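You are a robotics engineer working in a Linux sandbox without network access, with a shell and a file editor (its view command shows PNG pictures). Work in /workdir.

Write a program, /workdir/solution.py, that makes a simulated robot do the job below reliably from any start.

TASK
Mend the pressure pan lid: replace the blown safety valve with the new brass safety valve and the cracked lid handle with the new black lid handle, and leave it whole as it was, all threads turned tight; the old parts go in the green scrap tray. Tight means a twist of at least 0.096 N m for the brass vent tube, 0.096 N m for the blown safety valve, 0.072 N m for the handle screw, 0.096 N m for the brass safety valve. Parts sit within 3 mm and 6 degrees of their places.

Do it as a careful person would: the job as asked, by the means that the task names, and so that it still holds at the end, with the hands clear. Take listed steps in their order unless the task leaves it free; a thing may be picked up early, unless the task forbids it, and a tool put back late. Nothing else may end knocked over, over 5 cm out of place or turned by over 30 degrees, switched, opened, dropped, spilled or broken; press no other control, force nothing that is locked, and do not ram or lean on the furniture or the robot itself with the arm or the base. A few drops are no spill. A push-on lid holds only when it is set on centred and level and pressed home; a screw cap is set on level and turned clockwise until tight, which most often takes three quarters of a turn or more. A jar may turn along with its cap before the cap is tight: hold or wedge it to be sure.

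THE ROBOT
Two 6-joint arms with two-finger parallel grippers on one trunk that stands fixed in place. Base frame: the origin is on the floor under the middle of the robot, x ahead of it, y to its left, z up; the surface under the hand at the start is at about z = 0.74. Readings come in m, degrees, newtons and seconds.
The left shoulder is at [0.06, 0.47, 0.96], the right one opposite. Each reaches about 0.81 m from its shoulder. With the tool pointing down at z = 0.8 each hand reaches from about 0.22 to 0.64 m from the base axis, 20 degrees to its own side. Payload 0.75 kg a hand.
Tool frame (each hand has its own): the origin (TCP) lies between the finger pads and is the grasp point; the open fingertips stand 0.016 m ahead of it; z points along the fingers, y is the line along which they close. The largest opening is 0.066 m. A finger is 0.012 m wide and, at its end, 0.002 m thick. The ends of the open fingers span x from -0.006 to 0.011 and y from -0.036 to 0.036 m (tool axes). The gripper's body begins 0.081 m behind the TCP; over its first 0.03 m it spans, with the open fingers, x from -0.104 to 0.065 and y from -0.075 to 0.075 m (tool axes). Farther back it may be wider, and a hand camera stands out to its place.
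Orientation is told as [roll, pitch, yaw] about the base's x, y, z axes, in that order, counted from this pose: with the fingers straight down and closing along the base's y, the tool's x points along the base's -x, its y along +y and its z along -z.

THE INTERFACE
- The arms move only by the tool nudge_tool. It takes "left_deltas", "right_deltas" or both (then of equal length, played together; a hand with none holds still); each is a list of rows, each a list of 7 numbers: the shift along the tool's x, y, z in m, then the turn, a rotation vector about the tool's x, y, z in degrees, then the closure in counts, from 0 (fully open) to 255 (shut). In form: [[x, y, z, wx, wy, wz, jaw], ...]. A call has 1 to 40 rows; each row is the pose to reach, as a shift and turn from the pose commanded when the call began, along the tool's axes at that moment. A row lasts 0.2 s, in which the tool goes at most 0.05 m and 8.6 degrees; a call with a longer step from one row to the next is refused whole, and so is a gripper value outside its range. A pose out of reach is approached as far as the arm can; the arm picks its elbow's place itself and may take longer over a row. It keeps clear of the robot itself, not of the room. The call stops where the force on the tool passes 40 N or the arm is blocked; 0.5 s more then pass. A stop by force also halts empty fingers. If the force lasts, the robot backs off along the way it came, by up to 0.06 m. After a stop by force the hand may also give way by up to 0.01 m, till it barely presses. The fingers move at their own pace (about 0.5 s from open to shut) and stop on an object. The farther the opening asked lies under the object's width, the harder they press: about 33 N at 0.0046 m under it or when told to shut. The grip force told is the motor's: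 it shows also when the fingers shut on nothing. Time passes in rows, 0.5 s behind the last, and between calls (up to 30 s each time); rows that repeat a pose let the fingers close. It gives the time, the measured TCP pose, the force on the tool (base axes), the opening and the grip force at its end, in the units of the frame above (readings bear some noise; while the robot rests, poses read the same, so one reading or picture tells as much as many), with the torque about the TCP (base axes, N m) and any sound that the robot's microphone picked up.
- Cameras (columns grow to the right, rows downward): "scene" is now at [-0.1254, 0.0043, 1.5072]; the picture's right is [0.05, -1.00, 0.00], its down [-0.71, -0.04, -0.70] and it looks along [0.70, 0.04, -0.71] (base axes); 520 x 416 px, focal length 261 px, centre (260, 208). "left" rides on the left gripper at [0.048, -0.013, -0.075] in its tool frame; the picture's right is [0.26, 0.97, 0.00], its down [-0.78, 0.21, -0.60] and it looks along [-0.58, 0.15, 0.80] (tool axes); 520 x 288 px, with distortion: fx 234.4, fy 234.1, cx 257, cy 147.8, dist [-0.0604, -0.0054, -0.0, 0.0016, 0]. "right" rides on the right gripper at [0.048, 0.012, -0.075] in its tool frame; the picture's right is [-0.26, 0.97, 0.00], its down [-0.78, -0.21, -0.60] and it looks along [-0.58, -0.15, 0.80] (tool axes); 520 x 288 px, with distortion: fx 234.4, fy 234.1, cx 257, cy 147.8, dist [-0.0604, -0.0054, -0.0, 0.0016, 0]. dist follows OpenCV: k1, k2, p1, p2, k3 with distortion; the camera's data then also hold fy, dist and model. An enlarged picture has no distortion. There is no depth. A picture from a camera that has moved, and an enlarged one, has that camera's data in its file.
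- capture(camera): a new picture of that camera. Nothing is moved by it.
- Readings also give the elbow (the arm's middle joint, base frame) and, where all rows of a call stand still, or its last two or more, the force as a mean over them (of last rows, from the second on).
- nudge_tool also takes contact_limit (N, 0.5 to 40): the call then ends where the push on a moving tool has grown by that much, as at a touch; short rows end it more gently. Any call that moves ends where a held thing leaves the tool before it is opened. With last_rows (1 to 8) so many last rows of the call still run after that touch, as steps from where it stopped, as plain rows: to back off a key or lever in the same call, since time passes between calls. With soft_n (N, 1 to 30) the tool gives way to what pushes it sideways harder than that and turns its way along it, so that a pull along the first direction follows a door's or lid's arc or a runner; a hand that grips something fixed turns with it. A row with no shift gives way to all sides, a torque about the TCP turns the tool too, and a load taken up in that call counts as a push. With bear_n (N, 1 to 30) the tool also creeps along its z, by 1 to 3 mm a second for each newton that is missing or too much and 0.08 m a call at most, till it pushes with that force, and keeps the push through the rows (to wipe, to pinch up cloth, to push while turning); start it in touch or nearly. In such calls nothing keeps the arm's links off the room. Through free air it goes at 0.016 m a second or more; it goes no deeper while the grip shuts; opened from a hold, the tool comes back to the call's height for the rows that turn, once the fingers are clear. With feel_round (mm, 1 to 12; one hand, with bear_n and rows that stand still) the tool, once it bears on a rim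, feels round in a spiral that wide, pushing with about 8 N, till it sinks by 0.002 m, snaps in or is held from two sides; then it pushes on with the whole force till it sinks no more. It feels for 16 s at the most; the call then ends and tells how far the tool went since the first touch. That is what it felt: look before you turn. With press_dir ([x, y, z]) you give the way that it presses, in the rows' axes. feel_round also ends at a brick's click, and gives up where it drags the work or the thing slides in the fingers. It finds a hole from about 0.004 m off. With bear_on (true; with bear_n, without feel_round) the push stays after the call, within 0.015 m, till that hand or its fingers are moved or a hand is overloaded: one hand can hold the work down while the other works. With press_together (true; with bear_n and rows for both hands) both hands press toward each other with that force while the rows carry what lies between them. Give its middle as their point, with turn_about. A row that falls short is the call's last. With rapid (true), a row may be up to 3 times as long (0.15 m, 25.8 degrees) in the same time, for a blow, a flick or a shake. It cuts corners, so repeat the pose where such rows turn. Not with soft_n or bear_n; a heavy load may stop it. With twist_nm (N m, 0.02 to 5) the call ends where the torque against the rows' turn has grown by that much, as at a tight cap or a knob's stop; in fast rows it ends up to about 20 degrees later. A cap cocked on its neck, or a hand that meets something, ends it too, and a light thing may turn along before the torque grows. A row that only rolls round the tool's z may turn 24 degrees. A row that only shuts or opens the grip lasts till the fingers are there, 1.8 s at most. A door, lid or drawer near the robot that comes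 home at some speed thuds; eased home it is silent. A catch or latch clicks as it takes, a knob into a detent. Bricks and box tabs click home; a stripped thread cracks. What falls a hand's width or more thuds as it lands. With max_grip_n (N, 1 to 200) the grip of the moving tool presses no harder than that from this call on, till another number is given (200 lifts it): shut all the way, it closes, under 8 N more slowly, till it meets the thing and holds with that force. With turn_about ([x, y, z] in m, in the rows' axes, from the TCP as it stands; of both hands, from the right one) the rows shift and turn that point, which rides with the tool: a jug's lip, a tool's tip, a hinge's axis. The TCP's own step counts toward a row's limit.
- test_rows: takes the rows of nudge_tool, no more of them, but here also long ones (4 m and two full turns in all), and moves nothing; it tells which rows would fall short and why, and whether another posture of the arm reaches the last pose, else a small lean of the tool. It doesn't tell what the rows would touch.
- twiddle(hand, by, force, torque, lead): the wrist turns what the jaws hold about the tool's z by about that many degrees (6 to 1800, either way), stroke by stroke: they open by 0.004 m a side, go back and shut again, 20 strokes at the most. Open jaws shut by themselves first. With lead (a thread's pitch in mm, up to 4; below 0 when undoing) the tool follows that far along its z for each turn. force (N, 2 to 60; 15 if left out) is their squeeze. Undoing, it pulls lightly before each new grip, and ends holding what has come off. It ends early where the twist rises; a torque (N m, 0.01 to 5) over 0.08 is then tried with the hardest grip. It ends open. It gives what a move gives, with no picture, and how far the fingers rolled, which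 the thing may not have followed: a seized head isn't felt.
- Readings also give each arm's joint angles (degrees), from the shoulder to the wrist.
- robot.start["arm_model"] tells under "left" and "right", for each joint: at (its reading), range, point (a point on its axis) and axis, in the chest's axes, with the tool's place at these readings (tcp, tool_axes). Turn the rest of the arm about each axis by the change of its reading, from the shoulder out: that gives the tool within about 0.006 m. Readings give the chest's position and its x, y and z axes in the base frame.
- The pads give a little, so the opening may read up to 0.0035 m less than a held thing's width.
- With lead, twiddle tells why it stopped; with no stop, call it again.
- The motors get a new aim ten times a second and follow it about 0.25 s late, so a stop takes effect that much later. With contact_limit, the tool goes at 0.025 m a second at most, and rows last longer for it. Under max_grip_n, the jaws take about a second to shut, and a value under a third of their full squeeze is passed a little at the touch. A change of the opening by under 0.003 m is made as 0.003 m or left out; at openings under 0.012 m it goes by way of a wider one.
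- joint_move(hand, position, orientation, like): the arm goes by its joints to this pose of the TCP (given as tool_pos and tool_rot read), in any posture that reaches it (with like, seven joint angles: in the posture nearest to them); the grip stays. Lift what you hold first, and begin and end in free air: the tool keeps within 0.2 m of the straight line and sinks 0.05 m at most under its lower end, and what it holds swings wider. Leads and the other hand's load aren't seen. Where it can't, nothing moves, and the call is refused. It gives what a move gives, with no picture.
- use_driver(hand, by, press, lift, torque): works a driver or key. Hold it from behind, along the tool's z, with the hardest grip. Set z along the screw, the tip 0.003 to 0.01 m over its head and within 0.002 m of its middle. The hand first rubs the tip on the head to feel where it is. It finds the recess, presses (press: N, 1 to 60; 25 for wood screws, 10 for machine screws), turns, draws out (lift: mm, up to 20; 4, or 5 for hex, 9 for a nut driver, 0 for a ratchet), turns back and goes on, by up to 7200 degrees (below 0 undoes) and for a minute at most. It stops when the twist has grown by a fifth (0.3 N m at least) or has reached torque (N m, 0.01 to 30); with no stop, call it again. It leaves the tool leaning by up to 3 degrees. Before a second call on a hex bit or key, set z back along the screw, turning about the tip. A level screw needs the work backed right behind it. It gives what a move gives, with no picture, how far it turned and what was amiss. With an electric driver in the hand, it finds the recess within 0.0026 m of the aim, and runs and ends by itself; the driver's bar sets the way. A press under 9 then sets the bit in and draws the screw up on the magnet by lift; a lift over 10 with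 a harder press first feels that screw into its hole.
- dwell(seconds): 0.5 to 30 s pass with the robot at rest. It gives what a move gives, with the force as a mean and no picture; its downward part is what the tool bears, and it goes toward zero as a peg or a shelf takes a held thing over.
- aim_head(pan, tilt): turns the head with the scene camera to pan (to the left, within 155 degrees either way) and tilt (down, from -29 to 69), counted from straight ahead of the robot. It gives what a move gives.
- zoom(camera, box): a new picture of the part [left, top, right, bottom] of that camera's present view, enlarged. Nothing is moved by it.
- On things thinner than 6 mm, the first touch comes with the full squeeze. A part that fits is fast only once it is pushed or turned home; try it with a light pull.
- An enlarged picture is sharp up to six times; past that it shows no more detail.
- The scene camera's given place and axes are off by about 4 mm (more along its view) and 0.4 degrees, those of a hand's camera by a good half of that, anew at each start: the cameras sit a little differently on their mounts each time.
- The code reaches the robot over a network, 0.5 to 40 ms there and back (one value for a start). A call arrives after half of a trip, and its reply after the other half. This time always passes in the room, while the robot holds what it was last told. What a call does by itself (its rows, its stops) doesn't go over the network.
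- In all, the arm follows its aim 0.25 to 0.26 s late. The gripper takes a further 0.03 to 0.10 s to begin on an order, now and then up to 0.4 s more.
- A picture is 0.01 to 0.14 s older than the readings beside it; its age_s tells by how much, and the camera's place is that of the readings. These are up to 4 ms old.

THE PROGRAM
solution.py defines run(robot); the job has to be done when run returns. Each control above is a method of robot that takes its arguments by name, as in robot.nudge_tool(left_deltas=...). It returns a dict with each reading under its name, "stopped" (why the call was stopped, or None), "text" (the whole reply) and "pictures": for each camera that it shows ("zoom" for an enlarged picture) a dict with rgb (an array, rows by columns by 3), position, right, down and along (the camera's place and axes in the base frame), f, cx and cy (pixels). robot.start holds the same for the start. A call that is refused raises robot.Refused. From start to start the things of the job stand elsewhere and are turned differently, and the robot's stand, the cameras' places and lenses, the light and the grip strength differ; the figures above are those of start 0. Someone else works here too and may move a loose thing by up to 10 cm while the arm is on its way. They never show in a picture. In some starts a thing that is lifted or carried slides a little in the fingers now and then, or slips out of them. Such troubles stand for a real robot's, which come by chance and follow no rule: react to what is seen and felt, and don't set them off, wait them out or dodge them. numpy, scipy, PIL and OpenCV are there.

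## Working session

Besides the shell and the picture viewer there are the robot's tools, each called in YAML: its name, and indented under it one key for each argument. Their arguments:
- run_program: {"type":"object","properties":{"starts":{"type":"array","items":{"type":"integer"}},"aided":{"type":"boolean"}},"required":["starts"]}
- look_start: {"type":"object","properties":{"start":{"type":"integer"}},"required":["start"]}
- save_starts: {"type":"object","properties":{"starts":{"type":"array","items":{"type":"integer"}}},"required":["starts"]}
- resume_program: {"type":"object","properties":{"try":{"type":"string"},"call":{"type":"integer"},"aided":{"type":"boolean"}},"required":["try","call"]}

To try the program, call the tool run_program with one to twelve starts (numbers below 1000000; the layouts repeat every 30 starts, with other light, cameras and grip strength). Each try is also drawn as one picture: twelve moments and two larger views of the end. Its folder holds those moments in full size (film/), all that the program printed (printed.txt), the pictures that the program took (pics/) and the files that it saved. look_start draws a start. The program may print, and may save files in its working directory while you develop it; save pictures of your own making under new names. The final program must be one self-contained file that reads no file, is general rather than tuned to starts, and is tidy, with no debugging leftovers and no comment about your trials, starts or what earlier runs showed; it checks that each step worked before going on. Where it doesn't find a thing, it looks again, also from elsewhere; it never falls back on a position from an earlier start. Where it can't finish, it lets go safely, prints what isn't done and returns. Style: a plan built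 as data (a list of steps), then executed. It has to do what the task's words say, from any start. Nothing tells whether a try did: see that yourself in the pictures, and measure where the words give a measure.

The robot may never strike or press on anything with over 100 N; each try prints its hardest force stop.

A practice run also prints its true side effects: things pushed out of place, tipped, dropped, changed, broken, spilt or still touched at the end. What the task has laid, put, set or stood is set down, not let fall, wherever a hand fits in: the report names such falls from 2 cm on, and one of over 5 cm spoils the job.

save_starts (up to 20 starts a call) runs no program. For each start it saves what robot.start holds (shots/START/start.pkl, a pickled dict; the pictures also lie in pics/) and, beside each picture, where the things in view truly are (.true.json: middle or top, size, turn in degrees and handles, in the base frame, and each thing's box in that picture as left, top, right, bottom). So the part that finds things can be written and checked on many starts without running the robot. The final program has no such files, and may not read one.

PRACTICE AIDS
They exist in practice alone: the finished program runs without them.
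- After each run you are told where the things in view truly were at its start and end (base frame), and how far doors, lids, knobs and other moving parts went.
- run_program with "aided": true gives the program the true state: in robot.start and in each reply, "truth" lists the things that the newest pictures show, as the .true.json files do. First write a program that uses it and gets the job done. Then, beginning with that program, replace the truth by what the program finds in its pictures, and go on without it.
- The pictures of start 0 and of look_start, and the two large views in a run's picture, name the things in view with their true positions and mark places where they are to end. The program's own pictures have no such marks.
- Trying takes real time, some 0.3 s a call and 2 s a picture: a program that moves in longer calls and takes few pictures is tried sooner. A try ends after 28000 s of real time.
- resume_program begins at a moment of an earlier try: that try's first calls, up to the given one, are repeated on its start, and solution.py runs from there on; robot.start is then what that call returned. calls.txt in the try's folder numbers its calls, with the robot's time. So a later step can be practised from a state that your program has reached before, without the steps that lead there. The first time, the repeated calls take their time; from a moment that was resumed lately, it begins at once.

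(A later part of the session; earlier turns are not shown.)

```bash
cd /workdir && cat src/60_bench.py src/30_models.py
```

```text
# ---------------------------------------------------------------- the bench: seeing it and moving over it

STILL, NUDGED, UNSURE, WAY_OFF = (0.7 * MM, 0.4), (2 * MM, 2.0), (9 * MM, 4.0), (22 * MM, 6.0)
IN_HAND = [((1.2 * MM, 0.3 * MM, 1.2 * MM), (1.5, 3, 2)), ((4 * MM, 0.5 * MM, 4 * MM), (4, 14, 8)),
           ((9 * MM, 1 * MM, 9 * MM), (6, 32, 10))]
BY_ITS_HEAD = [((2 * MM, 0.5 * MM, 2 * MM), (8, 8, 1)), IN_HAND[-1]]
PLAY = {HANDLES: ((0.4 * MM, 0.4 * MM, 0.03 * MM), (0.03, 0.03, 1.5)), GUARDS: ((MM, MM, 0.03 * MM), (0.03, 0.03, 3.0))}
AT_REST = [((1.5 * MM, 1.5 * MM, 0.6 * MM), (2, 2, 3)), ((8 * MM, 8 * MM, 1.5 * MM), (5, 5, 14))]


class Bench:
    """The two arms and what they know of the things on the table."""

    def __init__(self, robot):
        self.link = Link(robot)
        self.left, self.right = self.arms = Arm(self.link, "left"), Arm(self.link, "right")
        self.lid, self.tray, self.scrap = self.bases = (
            Thing("lid", LIDS), Thing("repair tray", TRAYS), Thing("scrap tray", SCRAPS))
        things = [*self.bases,
                  Thing("cracked handle", HANDLES, FADED, self.lid, np.eye(4)),
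                  Thing("guard", GUARDS, STEEL, self.lid, np.eye(4)),
                  Thing("inner screw", SCREWS, STEEL, self.lid, INNER.seat, INNER),
                  Thing("outer screw", SCREWS, STEEL, self.lid, OUTER.seat, OUTER),
                  Thing("blown valve", VALVES, SOOTY, self.lid, VENT.seat, VENT, seen=False),
                  Thing("new handle", HANDLES, BLACK, self.tray, shift(-144.4 * MM, 65.9 * MM, 4 * MM)),
                  Thing("screwdriver", DRIVERS, BRASS, self.tray, shift(0, -62.5 * MM, 4 * MM), seen=False),
                  Thing("new valve", VALVES, BRASS, post=VENT)]
        self.things = {thing.name: thing for thing in things}
        self.plates = [self.things["new handle"], self.things["guard"]]
        self.edges, self.home, self.parking = None, None, False

    def other(self, arm):
        return self.right if arm is self.left else self.left

    def nearest_arm(self, point, rather=None):
        return min(self.arms, key=lambda arm: arm.distance(point) - 0.12 * (arm is (rather or self.left)))

    def known(self, *without):
        """The things whose place is known, but for the given ones and what rides on those."""
        def sure(thing):
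            return not isinstance(thing, Thing) or (
                thing.seat is not None and not thing.lost and thing not in without and sure(thing.holder))
        return [thing for thing in self.things.values() if sure(thing)]

    def held(self, arm):
        return next((thing for thing in self.known() if thing.holder is arm), None)

    def solids(self, *without):
        return [part.moved(thing.place) for thing in self.known(*without) if thing.holder not in self.arms
                for part in thing.kind.model if part.blocks]

    def hiders(self, arm, point, *without):
        """What may stand between an arm's camera and a point."""
        near = [thing for thing in self.known()
                if thing not in without and np.linalg.norm(thing.focus - point) < 0.1 + thing.kind.size]
        return [arm.in_view()] + [(thing.kind.model, thing.place, (0.7 if thing.seen else 2) * MM) for thing in near]

    def whole(self, base, without=None):
        """The parts that have been seen to ride on a tray or the lid, and the model of it with them."""
        riders = [thing for thing in self.things.values()
                  if thing.holder is base and thing.seen and not thing.lost and thing is not without]
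        return riders, base.kind.model + [part for thing in riders for part in moved(thing.kind.model, thing.seat)]

    # ------------------------------------------------------------ the hand cameras

    def sight(self, arm, views, base, point, without=None):
        """Correct the place of a tray or the lid, and the arm's joint offsets. Tells whether it was there."""
        things = self.whole(base, without)[0]
        loose = [thing for thing in things if base is self.lid and not thing.post]
        model = base.kind.model + [part for thing in things if thing not in loose
                                   for part in moved(thing.kind.model, thing.seat)]
        riders = [Rider(thing.kind.model, thing.seat, np.eye(4) if self.misfit(thing) < 3.5 * MM else thing.seat,
                        doubts(*PLAY[thing.kind]), thing.kind.foot) for thing in loose]
        strays = [base.stray, UNSURE] if base.viewer is arm else [UNSURE, WAY_OFF]
        seen = arm.sight(views, model, base.place, carry(inv(base.place), point), strays,
                         self.hiders(arm, point, base, *things), riders)
        if seen.score >= FAIR:
            base.seat, base.viewer, base.stray = seen.place, arm, STILL
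            for thing, seat in zip(loose, seen.seats):
                thing.seat = seat
        return seen.score >= FAIR or seen.count < 30

    def misfit(self, part, seat=np.eye(4)):
        """How far the screw holes of the handle or the guard lie from where they are at a seat on the lid."""
        holes = [INNER.seat[:3, 3], OUTER.seat[:3, 3]]
        off = carry(part.seat, holes) - carry(seat, holes)
        seated = part.holder is self.lid and off[:, 2].max() < 2.6 * MM
        return np.linalg.norm(off[:, :2], axis=1).max() if seated else np.inf

    def refit(self, arm, views, thing, slacks):
        """Correct the place of a part. `slacks` say how far it may have shifted and turned: along the tool's
        axes if it is held, else along the table's. Tells whether it was there."""
        axes = thing.place[:3, :3].T @ (arm.place[:3, :3] if thing.holder is arm else np.eye(3))
        seen, _ = find_any(views, thing.kind.model, thing.place, [doubts(*slack, axes) for slack in slacks],
                           thing.kind.focus, self.hiders(arm, thing.focus, thing))
        if seen.score >= FAIR:
            thing.put(thing.holder, seen.place)
            thing.seen, thing.viewer = True, arm
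            self.ground(arm, thing)
        return seen.score >= FAIR

    def ground(self, arm, thing):
        """A part on the bare table that seems to float or to be sunk in tells how far the arm's shoulder sags."""
        hold, sag = inv(arm.place) @ thing.place, TABLE - carry(thing.place, thing.kind.points)[:, 2].min()
        if thing.holder is None and abs(sag) < 9 * MM:
            arm.offsets[1] += sag / arm.slopes(carry(hold, thing.kind.middle))[2, 1]
            thing.put(None, arm.place @ hold)

    def examine(self, arm, thing, point=None, slacks=AT_REST):
        """Look at a thing from where the hand is, and at what it lies on."""
        point = thing.focus if point is None else point
        views = arm.views(point, *thing.kind.spans)
        base = thing if thing in self.bases else thing.holder
        if base in self.bases and not self.sight(arm, views, base, point, None if base is thing else thing):
            raise Lost(base)
        if base is None and thing.viewer is not arm:
            slacks = slacks[1:]
        if base is not thing and not self.refit(arm, views[::-1] if base and thing.seen else views, thing, slacks):
            raise Lost(thing)
        return views

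    def vantage(self, arm, point, height, side=0.0):
        """A pose from which the hand's camera has a clear view of a point."""
        way = point - arm.chain.points[0]
        facing = pose(point, turn((0, 0, np.degrees(np.arctan2(way[1], way[0])))))
        upright = spin(side) @ pose(rot=DOWNWARD) @ shift(0, 0, -height - TIP[2])
        poses = [facing @ pose(rot=turn((0, -lean, 0))) @ upright for lean in (0, 12, 24, 36)]
        strains = [arm.strain(tool) + 0.5 * k for k, tool in enumerate(poses)]
        return poses[int(np.argmin(strains))]

    def visit(self, arm, thing):
        if thing.holder is None and thing not in self.bases and arm.learnt_at is None:
            self.visit(arm, min(self.bases, key=lambda base: arm.distance(base.focus)))
        self.travel(arm, self.vantage(arm, thing.focus, 0.06 if arm.learnt_at is not None else 0.09), 0.06)
        return self.examine(arm, thing)

    # ------------------------------------------------------------ moving

    def outline(self, arm, opening=None):
        """Points of the hand and of what it holds, in the tool's frame."""
        thing = self.held(arm)
        if thing:
            return np.vstack([hand_points(arm.opening), carry(thing.seat, thing.kind.points)])
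        return np.vstack([hand_points(arm.opening), hand_points(opening or arm.opening)])

    def travel(self, arm, goal, opening=None):
        """Go up, across and down again, no higher than it takes to clear everything."""
        if self.other(arm).distance(self.other(arm).place[:3, 3]) > 0.3 and not self.parking:
            self.park(self.other(arm))
        end = arm.posture(goal)
        if end is None:
            raise Trouble(f"a place is out of the {arm.side} arm's reach")
        start, points, solids = arm.place, self.outline(arm, opening), self.solids()
        shares = np.linspace(0, 1, 2 + int(max(gap(start, goal)[0] / 0.02, np.abs(end - arm.joints).max() / 6)))
        path = [arm.chain.forward(arm.joints + arm.offsets + share * (end - arm.joints)) for share in shares]
        margin, level = (14 if self.held(arm) else 22) * MM, min(start[2, 3], goal[2, 3])
        for share, tool in zip(shares, path):
            tool[2, 3] = max(level, start[2, 3] + share * (goal[2, 3] - start[2, 3]))
            while clearance(solids, carry(tool, points), margin) < margin:
                level = tool[2, 3] = tool[2, 3] + 4 * MM
        for tool in path:
            tool[2, 3] = max(tool[2, 3], level)
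        if level > start[2, 3] + 3 * MM:
            arm.move(path[0], pace=0.012)
        arm.move(*path[1:], opening=opening)
        if level > goal[2, 3] + 3 * MM:
            arm.move(goal, pace=0.012)

    def park(self, arm):
        """Take an arm out of the way and out of the head camera's view."""
        goal = pose(arm.chain.points[0] * (1, 1.17, 0) + (0.22, 0, 1.08), DOWNWARD)
        if gap(arm.place, goal)[0] > 0.04:
            self.parking = True
            try:
                if arm.height() < TABLE + 0.12:
                    arm.move(shift(0, 0, 0.05) @ arm.place, pace=0.012)
                self.travel(arm, goal)
            finally:
                self.parking = False

    # ------------------------------------------------------------ finding room

    def room(self, points, solids):
        """How far points lie, seen from above, from what stands higher than they do."""
        out = np.ones(len(points))
        for solid in solids:
            if solid.points[:, 2].max() > points[0, 2]:
                hull = ConvexHull(solid.points[:, :2]).equations
                out = np.minimum(out, (points[:, :2] @ hull[:, :2].T + hull[:, 2]).max(1))
        return out

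    def brink(self, points):
        """How far points lie from the table's edge."""
        return -(points[:, :2] @ self.edges[:, :2].T + self.edges[:, 2]).max(1)

    def free_seats(self, thing, holder, rest, arms, headings=range(0, 360, 45), margin=0.04, places=1):
        """For each heading the best free seats on a tray's floor or the table, the best first."""
        if holder:
            half, frame = holder.kind.model[0].points.max(0) - 0.025, holder.place @ shift(0, 0, 4 * MM)
        else:
            half, frame = (0.175, 0.6), shift(0.47, 0.15, TABLE)
        grid = np.array(list(product(np.arange(-half[0], half[0], 0.015), np.arange(-half[1], half[1], 0.015), [0])))
        middles, solids = carry(frame, grid), self.solids(thing)
        effort = np.linalg.norm(middles - thing.focus, axis=1) / 0.3
        for arm in arms:
            effort += (np.maximum(np.abs(arm.distance(middles) - 0.4) - 0.09, 0) / 0.05) ** 2
        options = []
        for heading in headings:
            shadow = carry(spin(heading) @ rest, thing.kind.points) * (1, 1, 0)
            shadow = shadow[np.unique((shadow / 0.018).round(), axis=0, return_index=True)[1]] + 5 * MM * UP
            points = carry(frame, (grid[:, None] + shadow).reshape(-1, 3))
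            room = self.room(points, solids).reshape(len(grid), -1).min(1)
            brink = self.brink(points).reshape(len(grid), -1).min(1) if holder is None else 1.0
            cost = (effort + 20 * np.maximum(1 - room / margin, 0) ** 2 + 100 * (room < 0.004)
                    + (np.maximum(0.045 - brink, 0) / 0.005) ** 2)
            for _ in range(places):
                seat = frame @ flat(*grid[cost.argmin()], heading) @ rest
                options.append((cost.min(), inv(holder.place) @ seat if holder else seat))
                cost[np.linalg.norm(grid - grid[cost.argmin()], axis=1) < 0.4 / places] = np.inf
        options.sort(key=lambda option: option[0])
        return [seat for cost, seat in options if cost < options[0][0] + (2 if holder else 16)]


# ---------------------------------------------------------------- the things, in mm
# Every part of the lid is drawn where it sits on the whole lid: origin on the table under the lid's
# middle, x along the handle. Screws and valves have their origin under the middle of the head.

def sections(*cuts):
    return [(x, side * y, z) for x, y, heights in cuts for side in (-1, 1) for z in heights]


def pair(corners, opening, **options):
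    return [Solid([(x, side * (opening / MM / 2 + y), z) for x, y, z in corners], **options) for side in (-1, 1)]


def basin(half_x, half_y, corner, wall, top, chamfer=0):
    """A tray: its outline, its floor and its four walls."""
    outline = [p for x in (-1, 1) for y in (-1, 1) for z, inset in ((0, chamfer), (2 * chamfer, 0), (top, 0))
               for p in circle(corner - inset, z, x * (half_x - corner), y * (half_y - corner), 24)]
    return ([Solid(outline, fold=60, blocks=False), box(-half_x + 3, half_x - 3, half_y - 3, 0, 4, weight=0)]
            + [box(side * half_x, side * (half_x - wall), half_y - corner / 2, 0, top, weight=0) for side in (-1, 1)]
            + [box(corner / 2 - half_x, half_x - corner / 2, wall / 2, 0, top, side * (half_y - wall / 2), weight=0)
               for side in (-1, 1)])


FINGER_END = [(-1.7, -0.07, 16), (8.34, -0.07, 16), (-1.7, 1.5, 16), (8.34, 1.5, 16)]
FINGER_TIP = FINGER_END + [(-12.2, 2.8, -14), (13, 2.8, -14), (-4, 19, -14), (14.2, 14.8, -14)]
FINGER = FINGER_END + [(-30.4, 7.8, -66), (21.1, 7.8, -66), (-8, 49.3, -66), (24.4, 37.8, -66)]
KNUCKLE = [(x, y, z) for y in (9, 27) for x, z in ((15, -24.5), (21.5, -39), (27.7, -51), (12, -70), (0, -70))]
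FINGER_POINTS = np.vstack([samples(pair(FINGER_TIP, 0)[1:], 3.5 * MM),
                           samples(pair(FINGER, 0)[1:] + pair(KNUCKLE, 0)[1:], 12 * MM)])
BODY_POINTS = MM * np.array([(x, y, -74) for x in np.linspace(-110, 70, 10) for y in np.linspace(-80, 80, 7)]
                            + [(x, y, -115) for x in (-110, 70) for y in np.linspace(-80, 80, 7)]
                            + [(x, y, -57) for x in (45, 70) for y in (-35, 0, 35)])
TIP = np.array([0.0, 0.0, 16 * MM])


def fingers(opening):
    return pair(FINGER_TIP, opening, fold=180)


def hand(opening):
    return pair(FINGER, opening, weight=0) + pair(KNUCKLE, opening, weight=0)


def hand_points(opening):
    finger = FINGER_POINTS + (0, opening / 2, 0)
    return np.vstack([finger, finger * (1, -1, 1), BODY_POINTS])


SWAY = 0.03 * np.maximum(TIP[2] - 0.02 - hand_points(0.0)[:, 2], 0.0)

SCREW = [lathe([(4.55, 0), (4.55, 2.8), (3.68, 4)]), Ring(0, 0, 4, 2.78),
         lathe([(2, -18), (2.5, -17.3), (2.5, 0)], fold=60, weight=2)]
VALVE = [lathe([(10.35, 0), (10.35, 10.9)], n=6), lathe([(4.45, 10.9), (4.45, 12)]), lathe([(3.9, -7), (3.9, 0)])]
GUARD = [box(77, 121, 13, 50, 52), box(121, 123, 16.8, 50, 72)] + [Ring(x, 0, 52, 3.33) for x in (86, 110)]
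HANDLE = [box(74, 124, 15, 36, 50),
          rounded(sections((36, 9.24, (53.2, 54.4)), (71.1, 11.94, (53.2, 54.4))), 3),
          rounded(sections((127.5, 10.7, (36.1, 46)), (160.6, 8.07, (36.1, 46))), 4),
          rounded(sections((160.6, 8.07, (36.1, 46)), (242, 11.4, (36.1, 46)), (247.4, 9.25, (36.1, 46)),
                           (250.9, 5.7, (36.1, 46))), 4),
          rounded(sections((235.9, 7.55, (3, 36)), (245.2, 7.55, (3, 36))), 3)]
HANDLE += [Ring(x, 0, 50, 3.16) for x in (86, 110)]
LID_RADIUS = 98.3
LID = [lathe([(LID_RADIUS, 0), (LID_RADIUS, 17.9)], n=96), lathe([(88.05, 20.3), (75.1, 26.6)], n=96),
       lathe([(11, 26.7), (9.5, 36.4)]), lathe([(10.5, 28.7), (9.53, 36.4)], 46), Ring(46, 0, 36.4, 4.4),
       box(75.4, 121.8, 13.55, 21, 36),
       lathe([(14.67, 46.7), (14.67, 67.85), (7.8, 71.4)]), lathe([(7.8, 71.4), (7.8, 80.7)])]
LID += [part for x in (86, 110) for part in (lathe([(4.82, 36), (4.82, 39.8), (4, 41.45)], x), Ring(x, 0, 41.45, 2.6))]
STUDS, STUD_THREAD = 5.4 * MM, 2.65 * MM
RACK_TOP, RACK_HOLES = 19.0, ((-30.3, 3.1), (-70.4, 3.1), (-115.5, 4.45))
TRAY = basin(160, 110, 17, 5, 12.5) + [box(-134, -12.3, 13, 4, RACK_TOP), box(-66.3, -50.6, 19.5, 4, 40, 65.5)]
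TRAY += [Ring(x, 0, RACK_TOP, radius, weight=2) for x, radius in RACK_HOLES]
SCRAP = basin(149.3, 79.2, 14, 4, 29, 2)
DRIVER = moved([lathe([(10, -101), (15.5, -95), (16, -55), (14, -30), (10.5, -17)], n=24, fold=180),
                lathe([(10.5, -17), (11, -5), (7, 0)], n=24, fold=180), lathe([(2.5, 0), (2.5, 102)], n=12, fold=180)],
               pose((0, 0, 13 * MM), turn((0, 93.4, 0))))
```

```bash
cd /workdir && cat src/80_job.py src/90_plan.py
```

```text
# ---------------------------------------------------------------- the steps of the job

FACE = MM * np.stack([*np.meshgrid(*[np.linspace(-3.2, 3.2, 64)] * 2), np.full((64, 64), 4.0)], -1)


def face_disc(radius):
    return np.repeat(np.linalg.norm(FACE[..., :2], axis=-1, keepdims=True) < radius, 3, -1).astype(np.float32)


def face_of(view, head):
    """The fine detail in the top of a screw's head, as if seen from straight above."""
    tone, disc = tone_of(view.read(view.smooth, view.project(carry(head, FACE)))), face_disc(2.6 * MM)
    return tone - cv2.GaussianBlur(tone * disc, (0, 0), 2.5) / (cv2.GaussianBlur(disc, (0, 0), 2.5) + 1e-6)


def sameness(before, after):
    """Near 1 where the cross in a screw's head has not turned between two looks."""
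    return cv2.matchTemplate(before, after[5:-5, 5:-5], cv2.TM_CCORR_NORMED, mask=face_disc(2 * MM)[5:-5, 5:-5]).max()


class Job(Hands):
    """Each step first sees what is left of it to do, so that it can be tried again."""

    def survey(self):
        for arm in self.arms:
            if not arm.calibrated:
                arm.calibrate()
        for base in self.bases:
            if base.seat is None:
                self.locate(base)
        self.map_table()
        self.visit(self.left, self.tray)
        if self.things["new valve"] not in self.known():
            self.search(self.things["new valve"])

    def empty_hands(self):
        for arm in self.arms:
            thing = self.held(arm)
            if thing:
                self.set_down(arm, thing)
            if arm.height() < TABLE + 0.1:
                arm.bear()
                self.withdraw(arm, max(arm.opening + 6 * MM, 0.014) if arm.jaw == SHUT else None)

    def recover(self):
        """After a setback: free the hands, and find what has gone astray."""
        for arm in self.arms:
            arm.shunned += [arm.place] if arm.height() < TABLE + 0.1 else []
        self.empty_hands()
        for base in self.bases:
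            if base.lost:
                self.regain(base)
        for thing in self.things.values():
            if thing.lost:
                self.search(thing)
        if self.home is not None and self.beyond(self.lid.place) > 0.035:
            self.pull_in()

    def regain(self, base):
        """Find a tray or the lid anew, and then each loose part on it by itself."""
        loose = [thing for thing in self.whole(base)[0] if thing.wound <= 0]
        self.locate(base)
        for thing in loose:
            thing.seen, thing.lost, thing.hints = False, True, [(base, thing.seat)]

    def beyond(self, place):
        """How far the lid's threads lie too far out for an upright left hand, with the lid at a place."""
        return max(self.left.distance(carry(place, post.seat[:3, 3])) for post in (OUTER, VENT)) - 0.52

    def pull_in(self):
        """Slide the lid to where the left hand can stand upright over its screws."""
        arm, lid = self.left, self.lid
        self.visit(arm, lid)
        self.home = lid.place if self.home is None else self.home

        def cost(place):
            far = self.right.distance(carry(place, (0.175, 0, 0))) - 0.58
            return (gap(place, lid.place)[0] / 0.1 + (gap(place, lid.place)[1] / 30) ** 2
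                    + (max(self.beyond(place), 0) / 0.01) ** 2 + (max(far, 0) / 0.04) ** 2)

        if self.beyond(lid.place) > 0.018:
            options = [shift(x * MM, y * MM) @ lid.place @ spin(turned)
                       for x, y, turned in product(range(-160, 21, 10), range(-60, 161, 10), range(-24, 25, 8))]
            self.drag_lid(next(place for place in sorted(options, key=cost) if self.can_slide(place)))
            if self.beyond(lid.place) > 0.035:
                raise Trouble("the lid is still too far away")

    def put_back(self):
        """Slide the lid to where it stood."""
        distance, angle = gap(self.lid.place, self.home)
        if (distance > 0.015 or angle > 8) and self.can_slide(self.home):
            self.drag_lid(self.home)

    def store(self, part, side, tray):
        """Set a part down in a tray, the same way up as it is."""
        arm, tray, kind = getattr(self, side), self.things[tray], part.kind
        if part.holder is not tray:
            self.undo(part)
            rests = [rest for rest in kind.rests if abs(rest[2, 2] - part.place[2, 2]) < 0.55]
            seats = [seat for rest in rests for seat in self.free_seats(part, tray, rest, [arm])]
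            self.bring(part, arm, Spot(tray, [seat @ spin(angle) for seat in seats for angle in kind.spins]))

    def shelve(self, part):
        """Stand a screw in the rack."""
        if part.holder is not self.tray or part.seat[2, 2] < 0.95:
            self.undo(part)
            self.bring(part, self.left, self.rack(part))

    def mount(self, part):
        """Put the handle on the lid's studs, or the guard on the handle. What lies over it has to come off first."""
        handle, guard = self.plates
        screws = [thing for thing in self.known() if thing.kind is SCREWS and thing.holder is self.lid]
        if part is guard:
            self.mount(handle)
        for attempt in range(4):
            if self.misfit(part) < (1.3 + 0.3 * attempt if part is guard else 3.0) * MM:
                return
            if part is guard and self.misfit(part) < 9 * MM:
                self.straighten(self.left, part)
            else:
                for screw in screws:
                    self.shelve(screw)
                if part is handle and guard.holder is self.lid:
                    self.store(guard, "left", "repair tray")
                self.bring(part, self.left, Spot(self.lid, [np.eye(4)], 0.0 if part is guard else STUDS))
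            self.examine(self.left, self.lid, part.focus)
        raise Trouble(f"the {part.name} does not sit in its place")

    def stands(self, part, within=3 * MM):
        """Whether a screw or valve is in its hole."""
        if not part.post or part.holder is not self.lid:
            return False
        length = part.kind.thread.length
        return (np.linalg.norm((part.seat - part.post.seat)[:2, 3]) < within and part.seat[2, 2] > 0.97
                and part.rise < length + min(0.6 * (-part.kind.foot[2] - length), 3.5 * MM))

    def insert(self, part):
        """Stand a screw or valve straight in its hole, on the start of its thread."""
        thread, plates = part.kind.thread, self.plates if part.kind is SCREWS else []
        seats = [shift(0, 0, thread.length) @ part.post.seat @ spin(heading) for heading in range(0, 360, 30)]
        for _ in range(4):
            if self.stands(part, 3 * MM if part.wound > 0 else min(0.9 + 0.25 * part.tries, 3) * MM):
                return
            if plates:
                self.mount(plates[-1])
            self.bring(part, self.left, Spot(self.lid, seats, -part.kind.foot[2] - thread.length, plates))
            part.tries += 1
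        raise Trouble(f"the {part.name} does not stand in its hole")

    # ------------------------------------------------------------ turning

    def engage(self, part, sign):
        """Have the open fingers round a screw or valve. Gives the roll at which to grip it for a stroke.
        A screw's head is so flat that the fingertips have to rest on the guard while it is near its seat."""
        arm, post, thread = self.left, part.post, part.kind.thread
        slacks = [((0.6 * MM, 0.6 * MM, 1.5 * MM), (2, 2, 13 if thread.period else 0.1))]
        wide, rested = thread.opening + 7 * MM, 0.0

        def hover():
            return np.clip(0.8 * (part.rise - 1.6 * MM) if sign > 0 else 0.6 * (part.rise - 0.7 * MM), 0, 2.4 * MM)

        def tool():
            return self.lid.place @ pose((part.seat - post.seat)[:3, 3] * (1, 1, 0) + hover() * UP) @ post.tool

        if np.greater(gap(arm.place, tool()), (8 * MM, 15)).any():
            self.approach(arm, part, tool, wide, slacks)
        for attempt in range(7):
            resting = not thread.period and hover() < 0.3 * MM
            if resting:
                if abs(arm.told[2, 3] - rested) > 0.25 * MM:
                    arm.sink(carry(tool(), TIP)[2] - 1.2 * MM, again=attempt > 0)
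                arm.bear(post.rest)
                rested = arm.told[2, 3]
            view = self.examine(arm, part, slacks=slacks)[-1]
            miss = arm.miss(tool(), TIP)
            aside = np.linalg.norm(miss[:2])
            high = abs(miss[2]) > thread.leeway * (1.5 if resting else 1.1) + 0.1 * MM * attempt
            if aside < thread.leeway * (1 + 0.15 * attempt) and not high and abs(miss[5]) < 3:
                break
            if aside > 3 * MM or high and resting:
                arm.grip(wide)
                arm.plumb(carry(tool(), TIP)[2] + 4 * MM)
                arm.settle(shift(0, 0, 3 * MM) @ tool())
                self.descend(arm, tool())
            elif high:
                arm.plumb(carry(tool(), TIP)[2])
            arm.line_up(tool(), within=0.45 * thread.leeway)
        else:
            raise Trouble(f"the fingers do not get round the {part.name}")
        arm.set_jaw(thread.opening)
        if thread.period:
            start = -0.4 * sign * post.half
            return start + wrap(yaw_of(arm.place) - yaw_of(part.place) - start, thread.period)
        part.face = face_of(view, pose(part.place[:3, 3], self.lid.place[:3, :3]))
        return -sign * post.half

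    def wind(self, part, degrees):
        """Note that a part has been turned clockwise by so much."""
        thread = part.kind.thread
        rise = np.clip(part.rise - degrees / 360 * thread.pitch, 0, thread.length)
        part.seat = shift(0, 0, rise) @ part.post.seat @ spin(yaw_of(part.seat) - degrees)
        part.wound += degrees
        self.lid.stray = NUDGED

    def grips_it(self, part):
        return -2.6 * MM < self.left.opening - part.kind.thread.width < 3 * MM

    def let_go(self, part):
        """Open the fingers and roll back to the middle of the stroke."""
        self.left.grip(part.kind.thread.opening)
        self.left.roll(wrap(yaw_of(self.left.place) - yaw_of(self.lid.place @ part.post.tool)))

    def spin_to(self, part, sign, goal):
        """Turn a part that runs easily till `wound` has come to a goal. The part's height keeps that count honest.
        Tells whether it got there."""
        arm, half, thread, idle = self.left, part.post.half, part.kind.thread, 0.0
        for _ in range(int(abs(goal - part.wound) / (10 * half)) + 4):
            if sign * (goal - part.wound) <= 0 or sign > 0 and idle > 600 and part.rise > thread.length - MM:
                break
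            start = self.engage(part, sign)
            if (part.rise if sign > 0 else thread.length - part.rise) > 1.3 * MM:
                seen = 360 * (thread.length - part.rise + sign * 0.8 * MM) / thread.pitch
                idle += max(part.wound - seen, 0.0)
                part.wound = sign * min(sign * part.wound, sign * seen)
            rolled = 0.0
            for _ in range(2):
                count = int(np.clip(np.ceil(sign * (goal - part.wound) / (2 * half)), 1, 4 if thread.period else 5))
                starts = [start] + [-sign * half] * (count - 1)
                stopped = arm.strokes([angle - rolled for angle in starts], sign * half - rolled)
                sound = not stopped and self.grips_it(part)
                if sound or sign > 0:
                    self.wind(part, sum(sign * half - angle for angle in starts))
                if not sound or sign * (goal - part.wound) <= 0:
                    break
                start, rolled = -sign * half, sign * half
            self.let_go(part)
        return sign * (goal - part.wound) <= 0

    def wrench(self, part, sign, needed):
        """Slow strokes with the lid pressed down: clockwise till so many have met the part's seat, the other way
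        till so many have turned it. At its seat a valve stops the wrist or takes the lid along, and a screw
        stays behind in the fingers."""
        arm, post, thread = self.left, part.post, part.kind.thread
        start, count, limit = self.engage(part, sign), 0, dict(twist_nm=thread.twist) if sign > 0 else {}
        for stroke in range(int(700 / post.half)):
            heading, before, touching = yaw_of(self.lid.place), part.face, arm.touching
            arm.roll(start)
            arm.grip(0.0)
            sound, stopped, rolled = self.grips_it(part), None, 0.0
            if sound:
                arm.bear(thread.press + (min(stroke, 6) if sign < 0 else 0))
                rolled = yaw_of(arm.place)
                stopped = arm.roll(sign * post.half - start, pace=5.0, **limit)
                sound, rolled = self.grips_it(part), wrap(rolled - yaw_of(arm.place))
                self.wind(part, rolled)
                arm.bear(post.rest if touching else 0)
            self.let_go(part)
            self.lid.stray = (2 * MM, 0.5 * post.half)
            start = self.engage(part, sign)
            if thread.period:
                turned = rolled - wrap(heading - yaw_of(self.lid.place))
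                stuck = stopped or abs(rolled - turned) > 8
            else:
                stuck = sameness(before, part.face) > 0.6
                turned = 0.0 if stuck else rolled
            part.wound += turned - rolled
            if sound:
                count = count + 1 if bool(stuck) == (sign > 0) else max(count - 2, 0)
            if count == needed:
                return
        raise Trouble(f"the {part.name} does not {'get tight' if sign > 0 else 'come loose'}")

    def undo(self, part, goal=None):
        """Unscrew a part till so many degrees of its thread are left, or else till it stands loose in its hole."""
        if not self.stands(part):
            return
        goal = goal or -0.1 * part.full - 220
        if part.wound > part.full - 270:
            self.wrench(part, -1, 1 if part.kind.thread.period else 2)
        if part.wound > goal:
            if not self.spin_to(part, -1, goal):
                raise Trouble(f"the {part.name} does not come out")
            self.withdraw(self.left, part.kind.thread.opening)

    def run_down(self, part, goal=None):
        """Screw a part in by so many degrees, or else till about its seat. One that doesn't catch its thread
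        has to come out again."""
        self.insert(part)
        if not self.spin_to(part, 1, goal or part.full + (-130 if part.kind.thread.period else 130)):
            if part.rise > part.kind.thread.length - MM:
                self.shelve(part)
            raise Trouble(f"the {part.name} does not go in")

    def tighten(self, part):
        """Turn a part on till it is tight on its seat. One that sticks before its seat has to come out again."""
        self.run_down(part)
        self.wrench(part, 1, 2 if part.kind.thread.period else 4)
        if part.rise > 2 * MM:
            self.shelve(part)
            raise Trouble(f"the {part.name} stuck before its seat")
        part.seat, part.wound = part.post.seat @ spin(yaw_of(part.seat)), part.full
        self.withdraw(self.left, part.kind.thread.opening)

    def askew(self, plate):
        """Whether the handle or the guard lies off its place by more than is safe."""
        distance, angle = gap(plate.seat @ pose(plate.kind.middle), pose(plate.kind.middle))
        return max(distance / (2.1 * MM), angle / 3.4) > 1 + 0.15 * plate.tries

    def clamp(self, part):
        """Tighten a screw on the handle and the guard. Where they turn askew, ease it and set them straight."""
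        while True:
            self.tighten(part)
            self.examine(self.left, self.lid, part.focus)
            plates = list(filter(self.askew, self.plates))
            if not plates:
                return
            self.wrench(part, -1, 3)
            self.withdraw(self.left, part.kind.thread.opening)
            for plate in plates:
                plate.tries += 1
                self.straighten(self.left, plate)


# ---------------------------------------------------------------- the plan

Step = namedtuple("Step", "text skill part details", defaults=(None, ()))
PLAN = [
    Step("find the things", Job.survey),
    Step("pull the lid within reach", Job.pull_in),
    Step("undo most of the outer screw", Job.undo, "outer screw", (100,)),
    Step("undo the inner screw", Job.undo, "inner screw"),
    Step("stand the inner screw in the rack", Job.shelve, "inner screw"),
    Step("undo the rest of the outer screw", Job.undo, "outer screw"),
    Step("stand the outer screw in the rack", Job.shelve, "outer screw"),
    Step("lay the guard in the repair tray", Job.store, "guard", ("left", "repair tray")),
    Step("lay the cracked handle in the scrap tray", Job.store, "cracked handle", ("right", "scrap tray")),
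    Step("undo the blown valve", Job.undo, "blown valve"),
    Step("put the blown valve in the scrap tray", Job.store, "blown valve", ("right", "scrap tray")),
    Step("stand the new valve in its hole", Job.insert, "new valve"),
    Step("screw the new valve in", Job.run_down, "new valve"),
    Step("tighten the new valve", Job.tighten, "new valve"),
    Step("put the new handle on", Job.mount, "new handle"),
    Step("put the guard on", Job.mount, "guard"),
    Step("stand the inner screw in its hole", Job.insert, "inner screw"),
    Step("stand the outer screw in its hole", Job.insert, "outer screw"),
    Step("start the outer screw on its thread", Job.run_down, "outer screw", (750,)),
    Step("screw the inner screw in", Job.run_down, "inner screw"),
    Step("tighten the inner screw", Job.clamp, "inner screw"),
    Step("screw the outer screw in", Job.run_down, "outer screw"),
    Step("tighten the outer screw", Job.tighten, "outer screw"),
    Step("slide the lid back", Job.put_back),
]
TRIES = 6


def execute(job, plan):
    """Work through the steps, each with several tries. Gives those that are left."""
    left, setbacks, shaken = list(plan), Counter(), False
    while left and setbacks[left[0].text] < TRIES:
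        step = left[0]
        try:
            if shaken:
                job.recover()
            step.skill(job, *([job.things[step.part]] if step.part else []), *step.details)
            left, shaken = left[1:], False
        except Exception as trouble:
            print(f"Setback in '{step.text}': {trouble}")
            setbacks[step.text] += 1
            shaken = True
    return left


def leave(job):
    """Let go of everything and take the hands away."""
    with suppress(Exception):
        job.empty_hands()
    for arm in job.arms:
        with suppress(Exception):
            job.park(arm)


def run(robot):
    job = Job(robot)
    left = execute(job, PLAN)
    leave(job)
    print("Not done: " + "; ".join(step.text for step in left) if left else "The lid is mended.")
```

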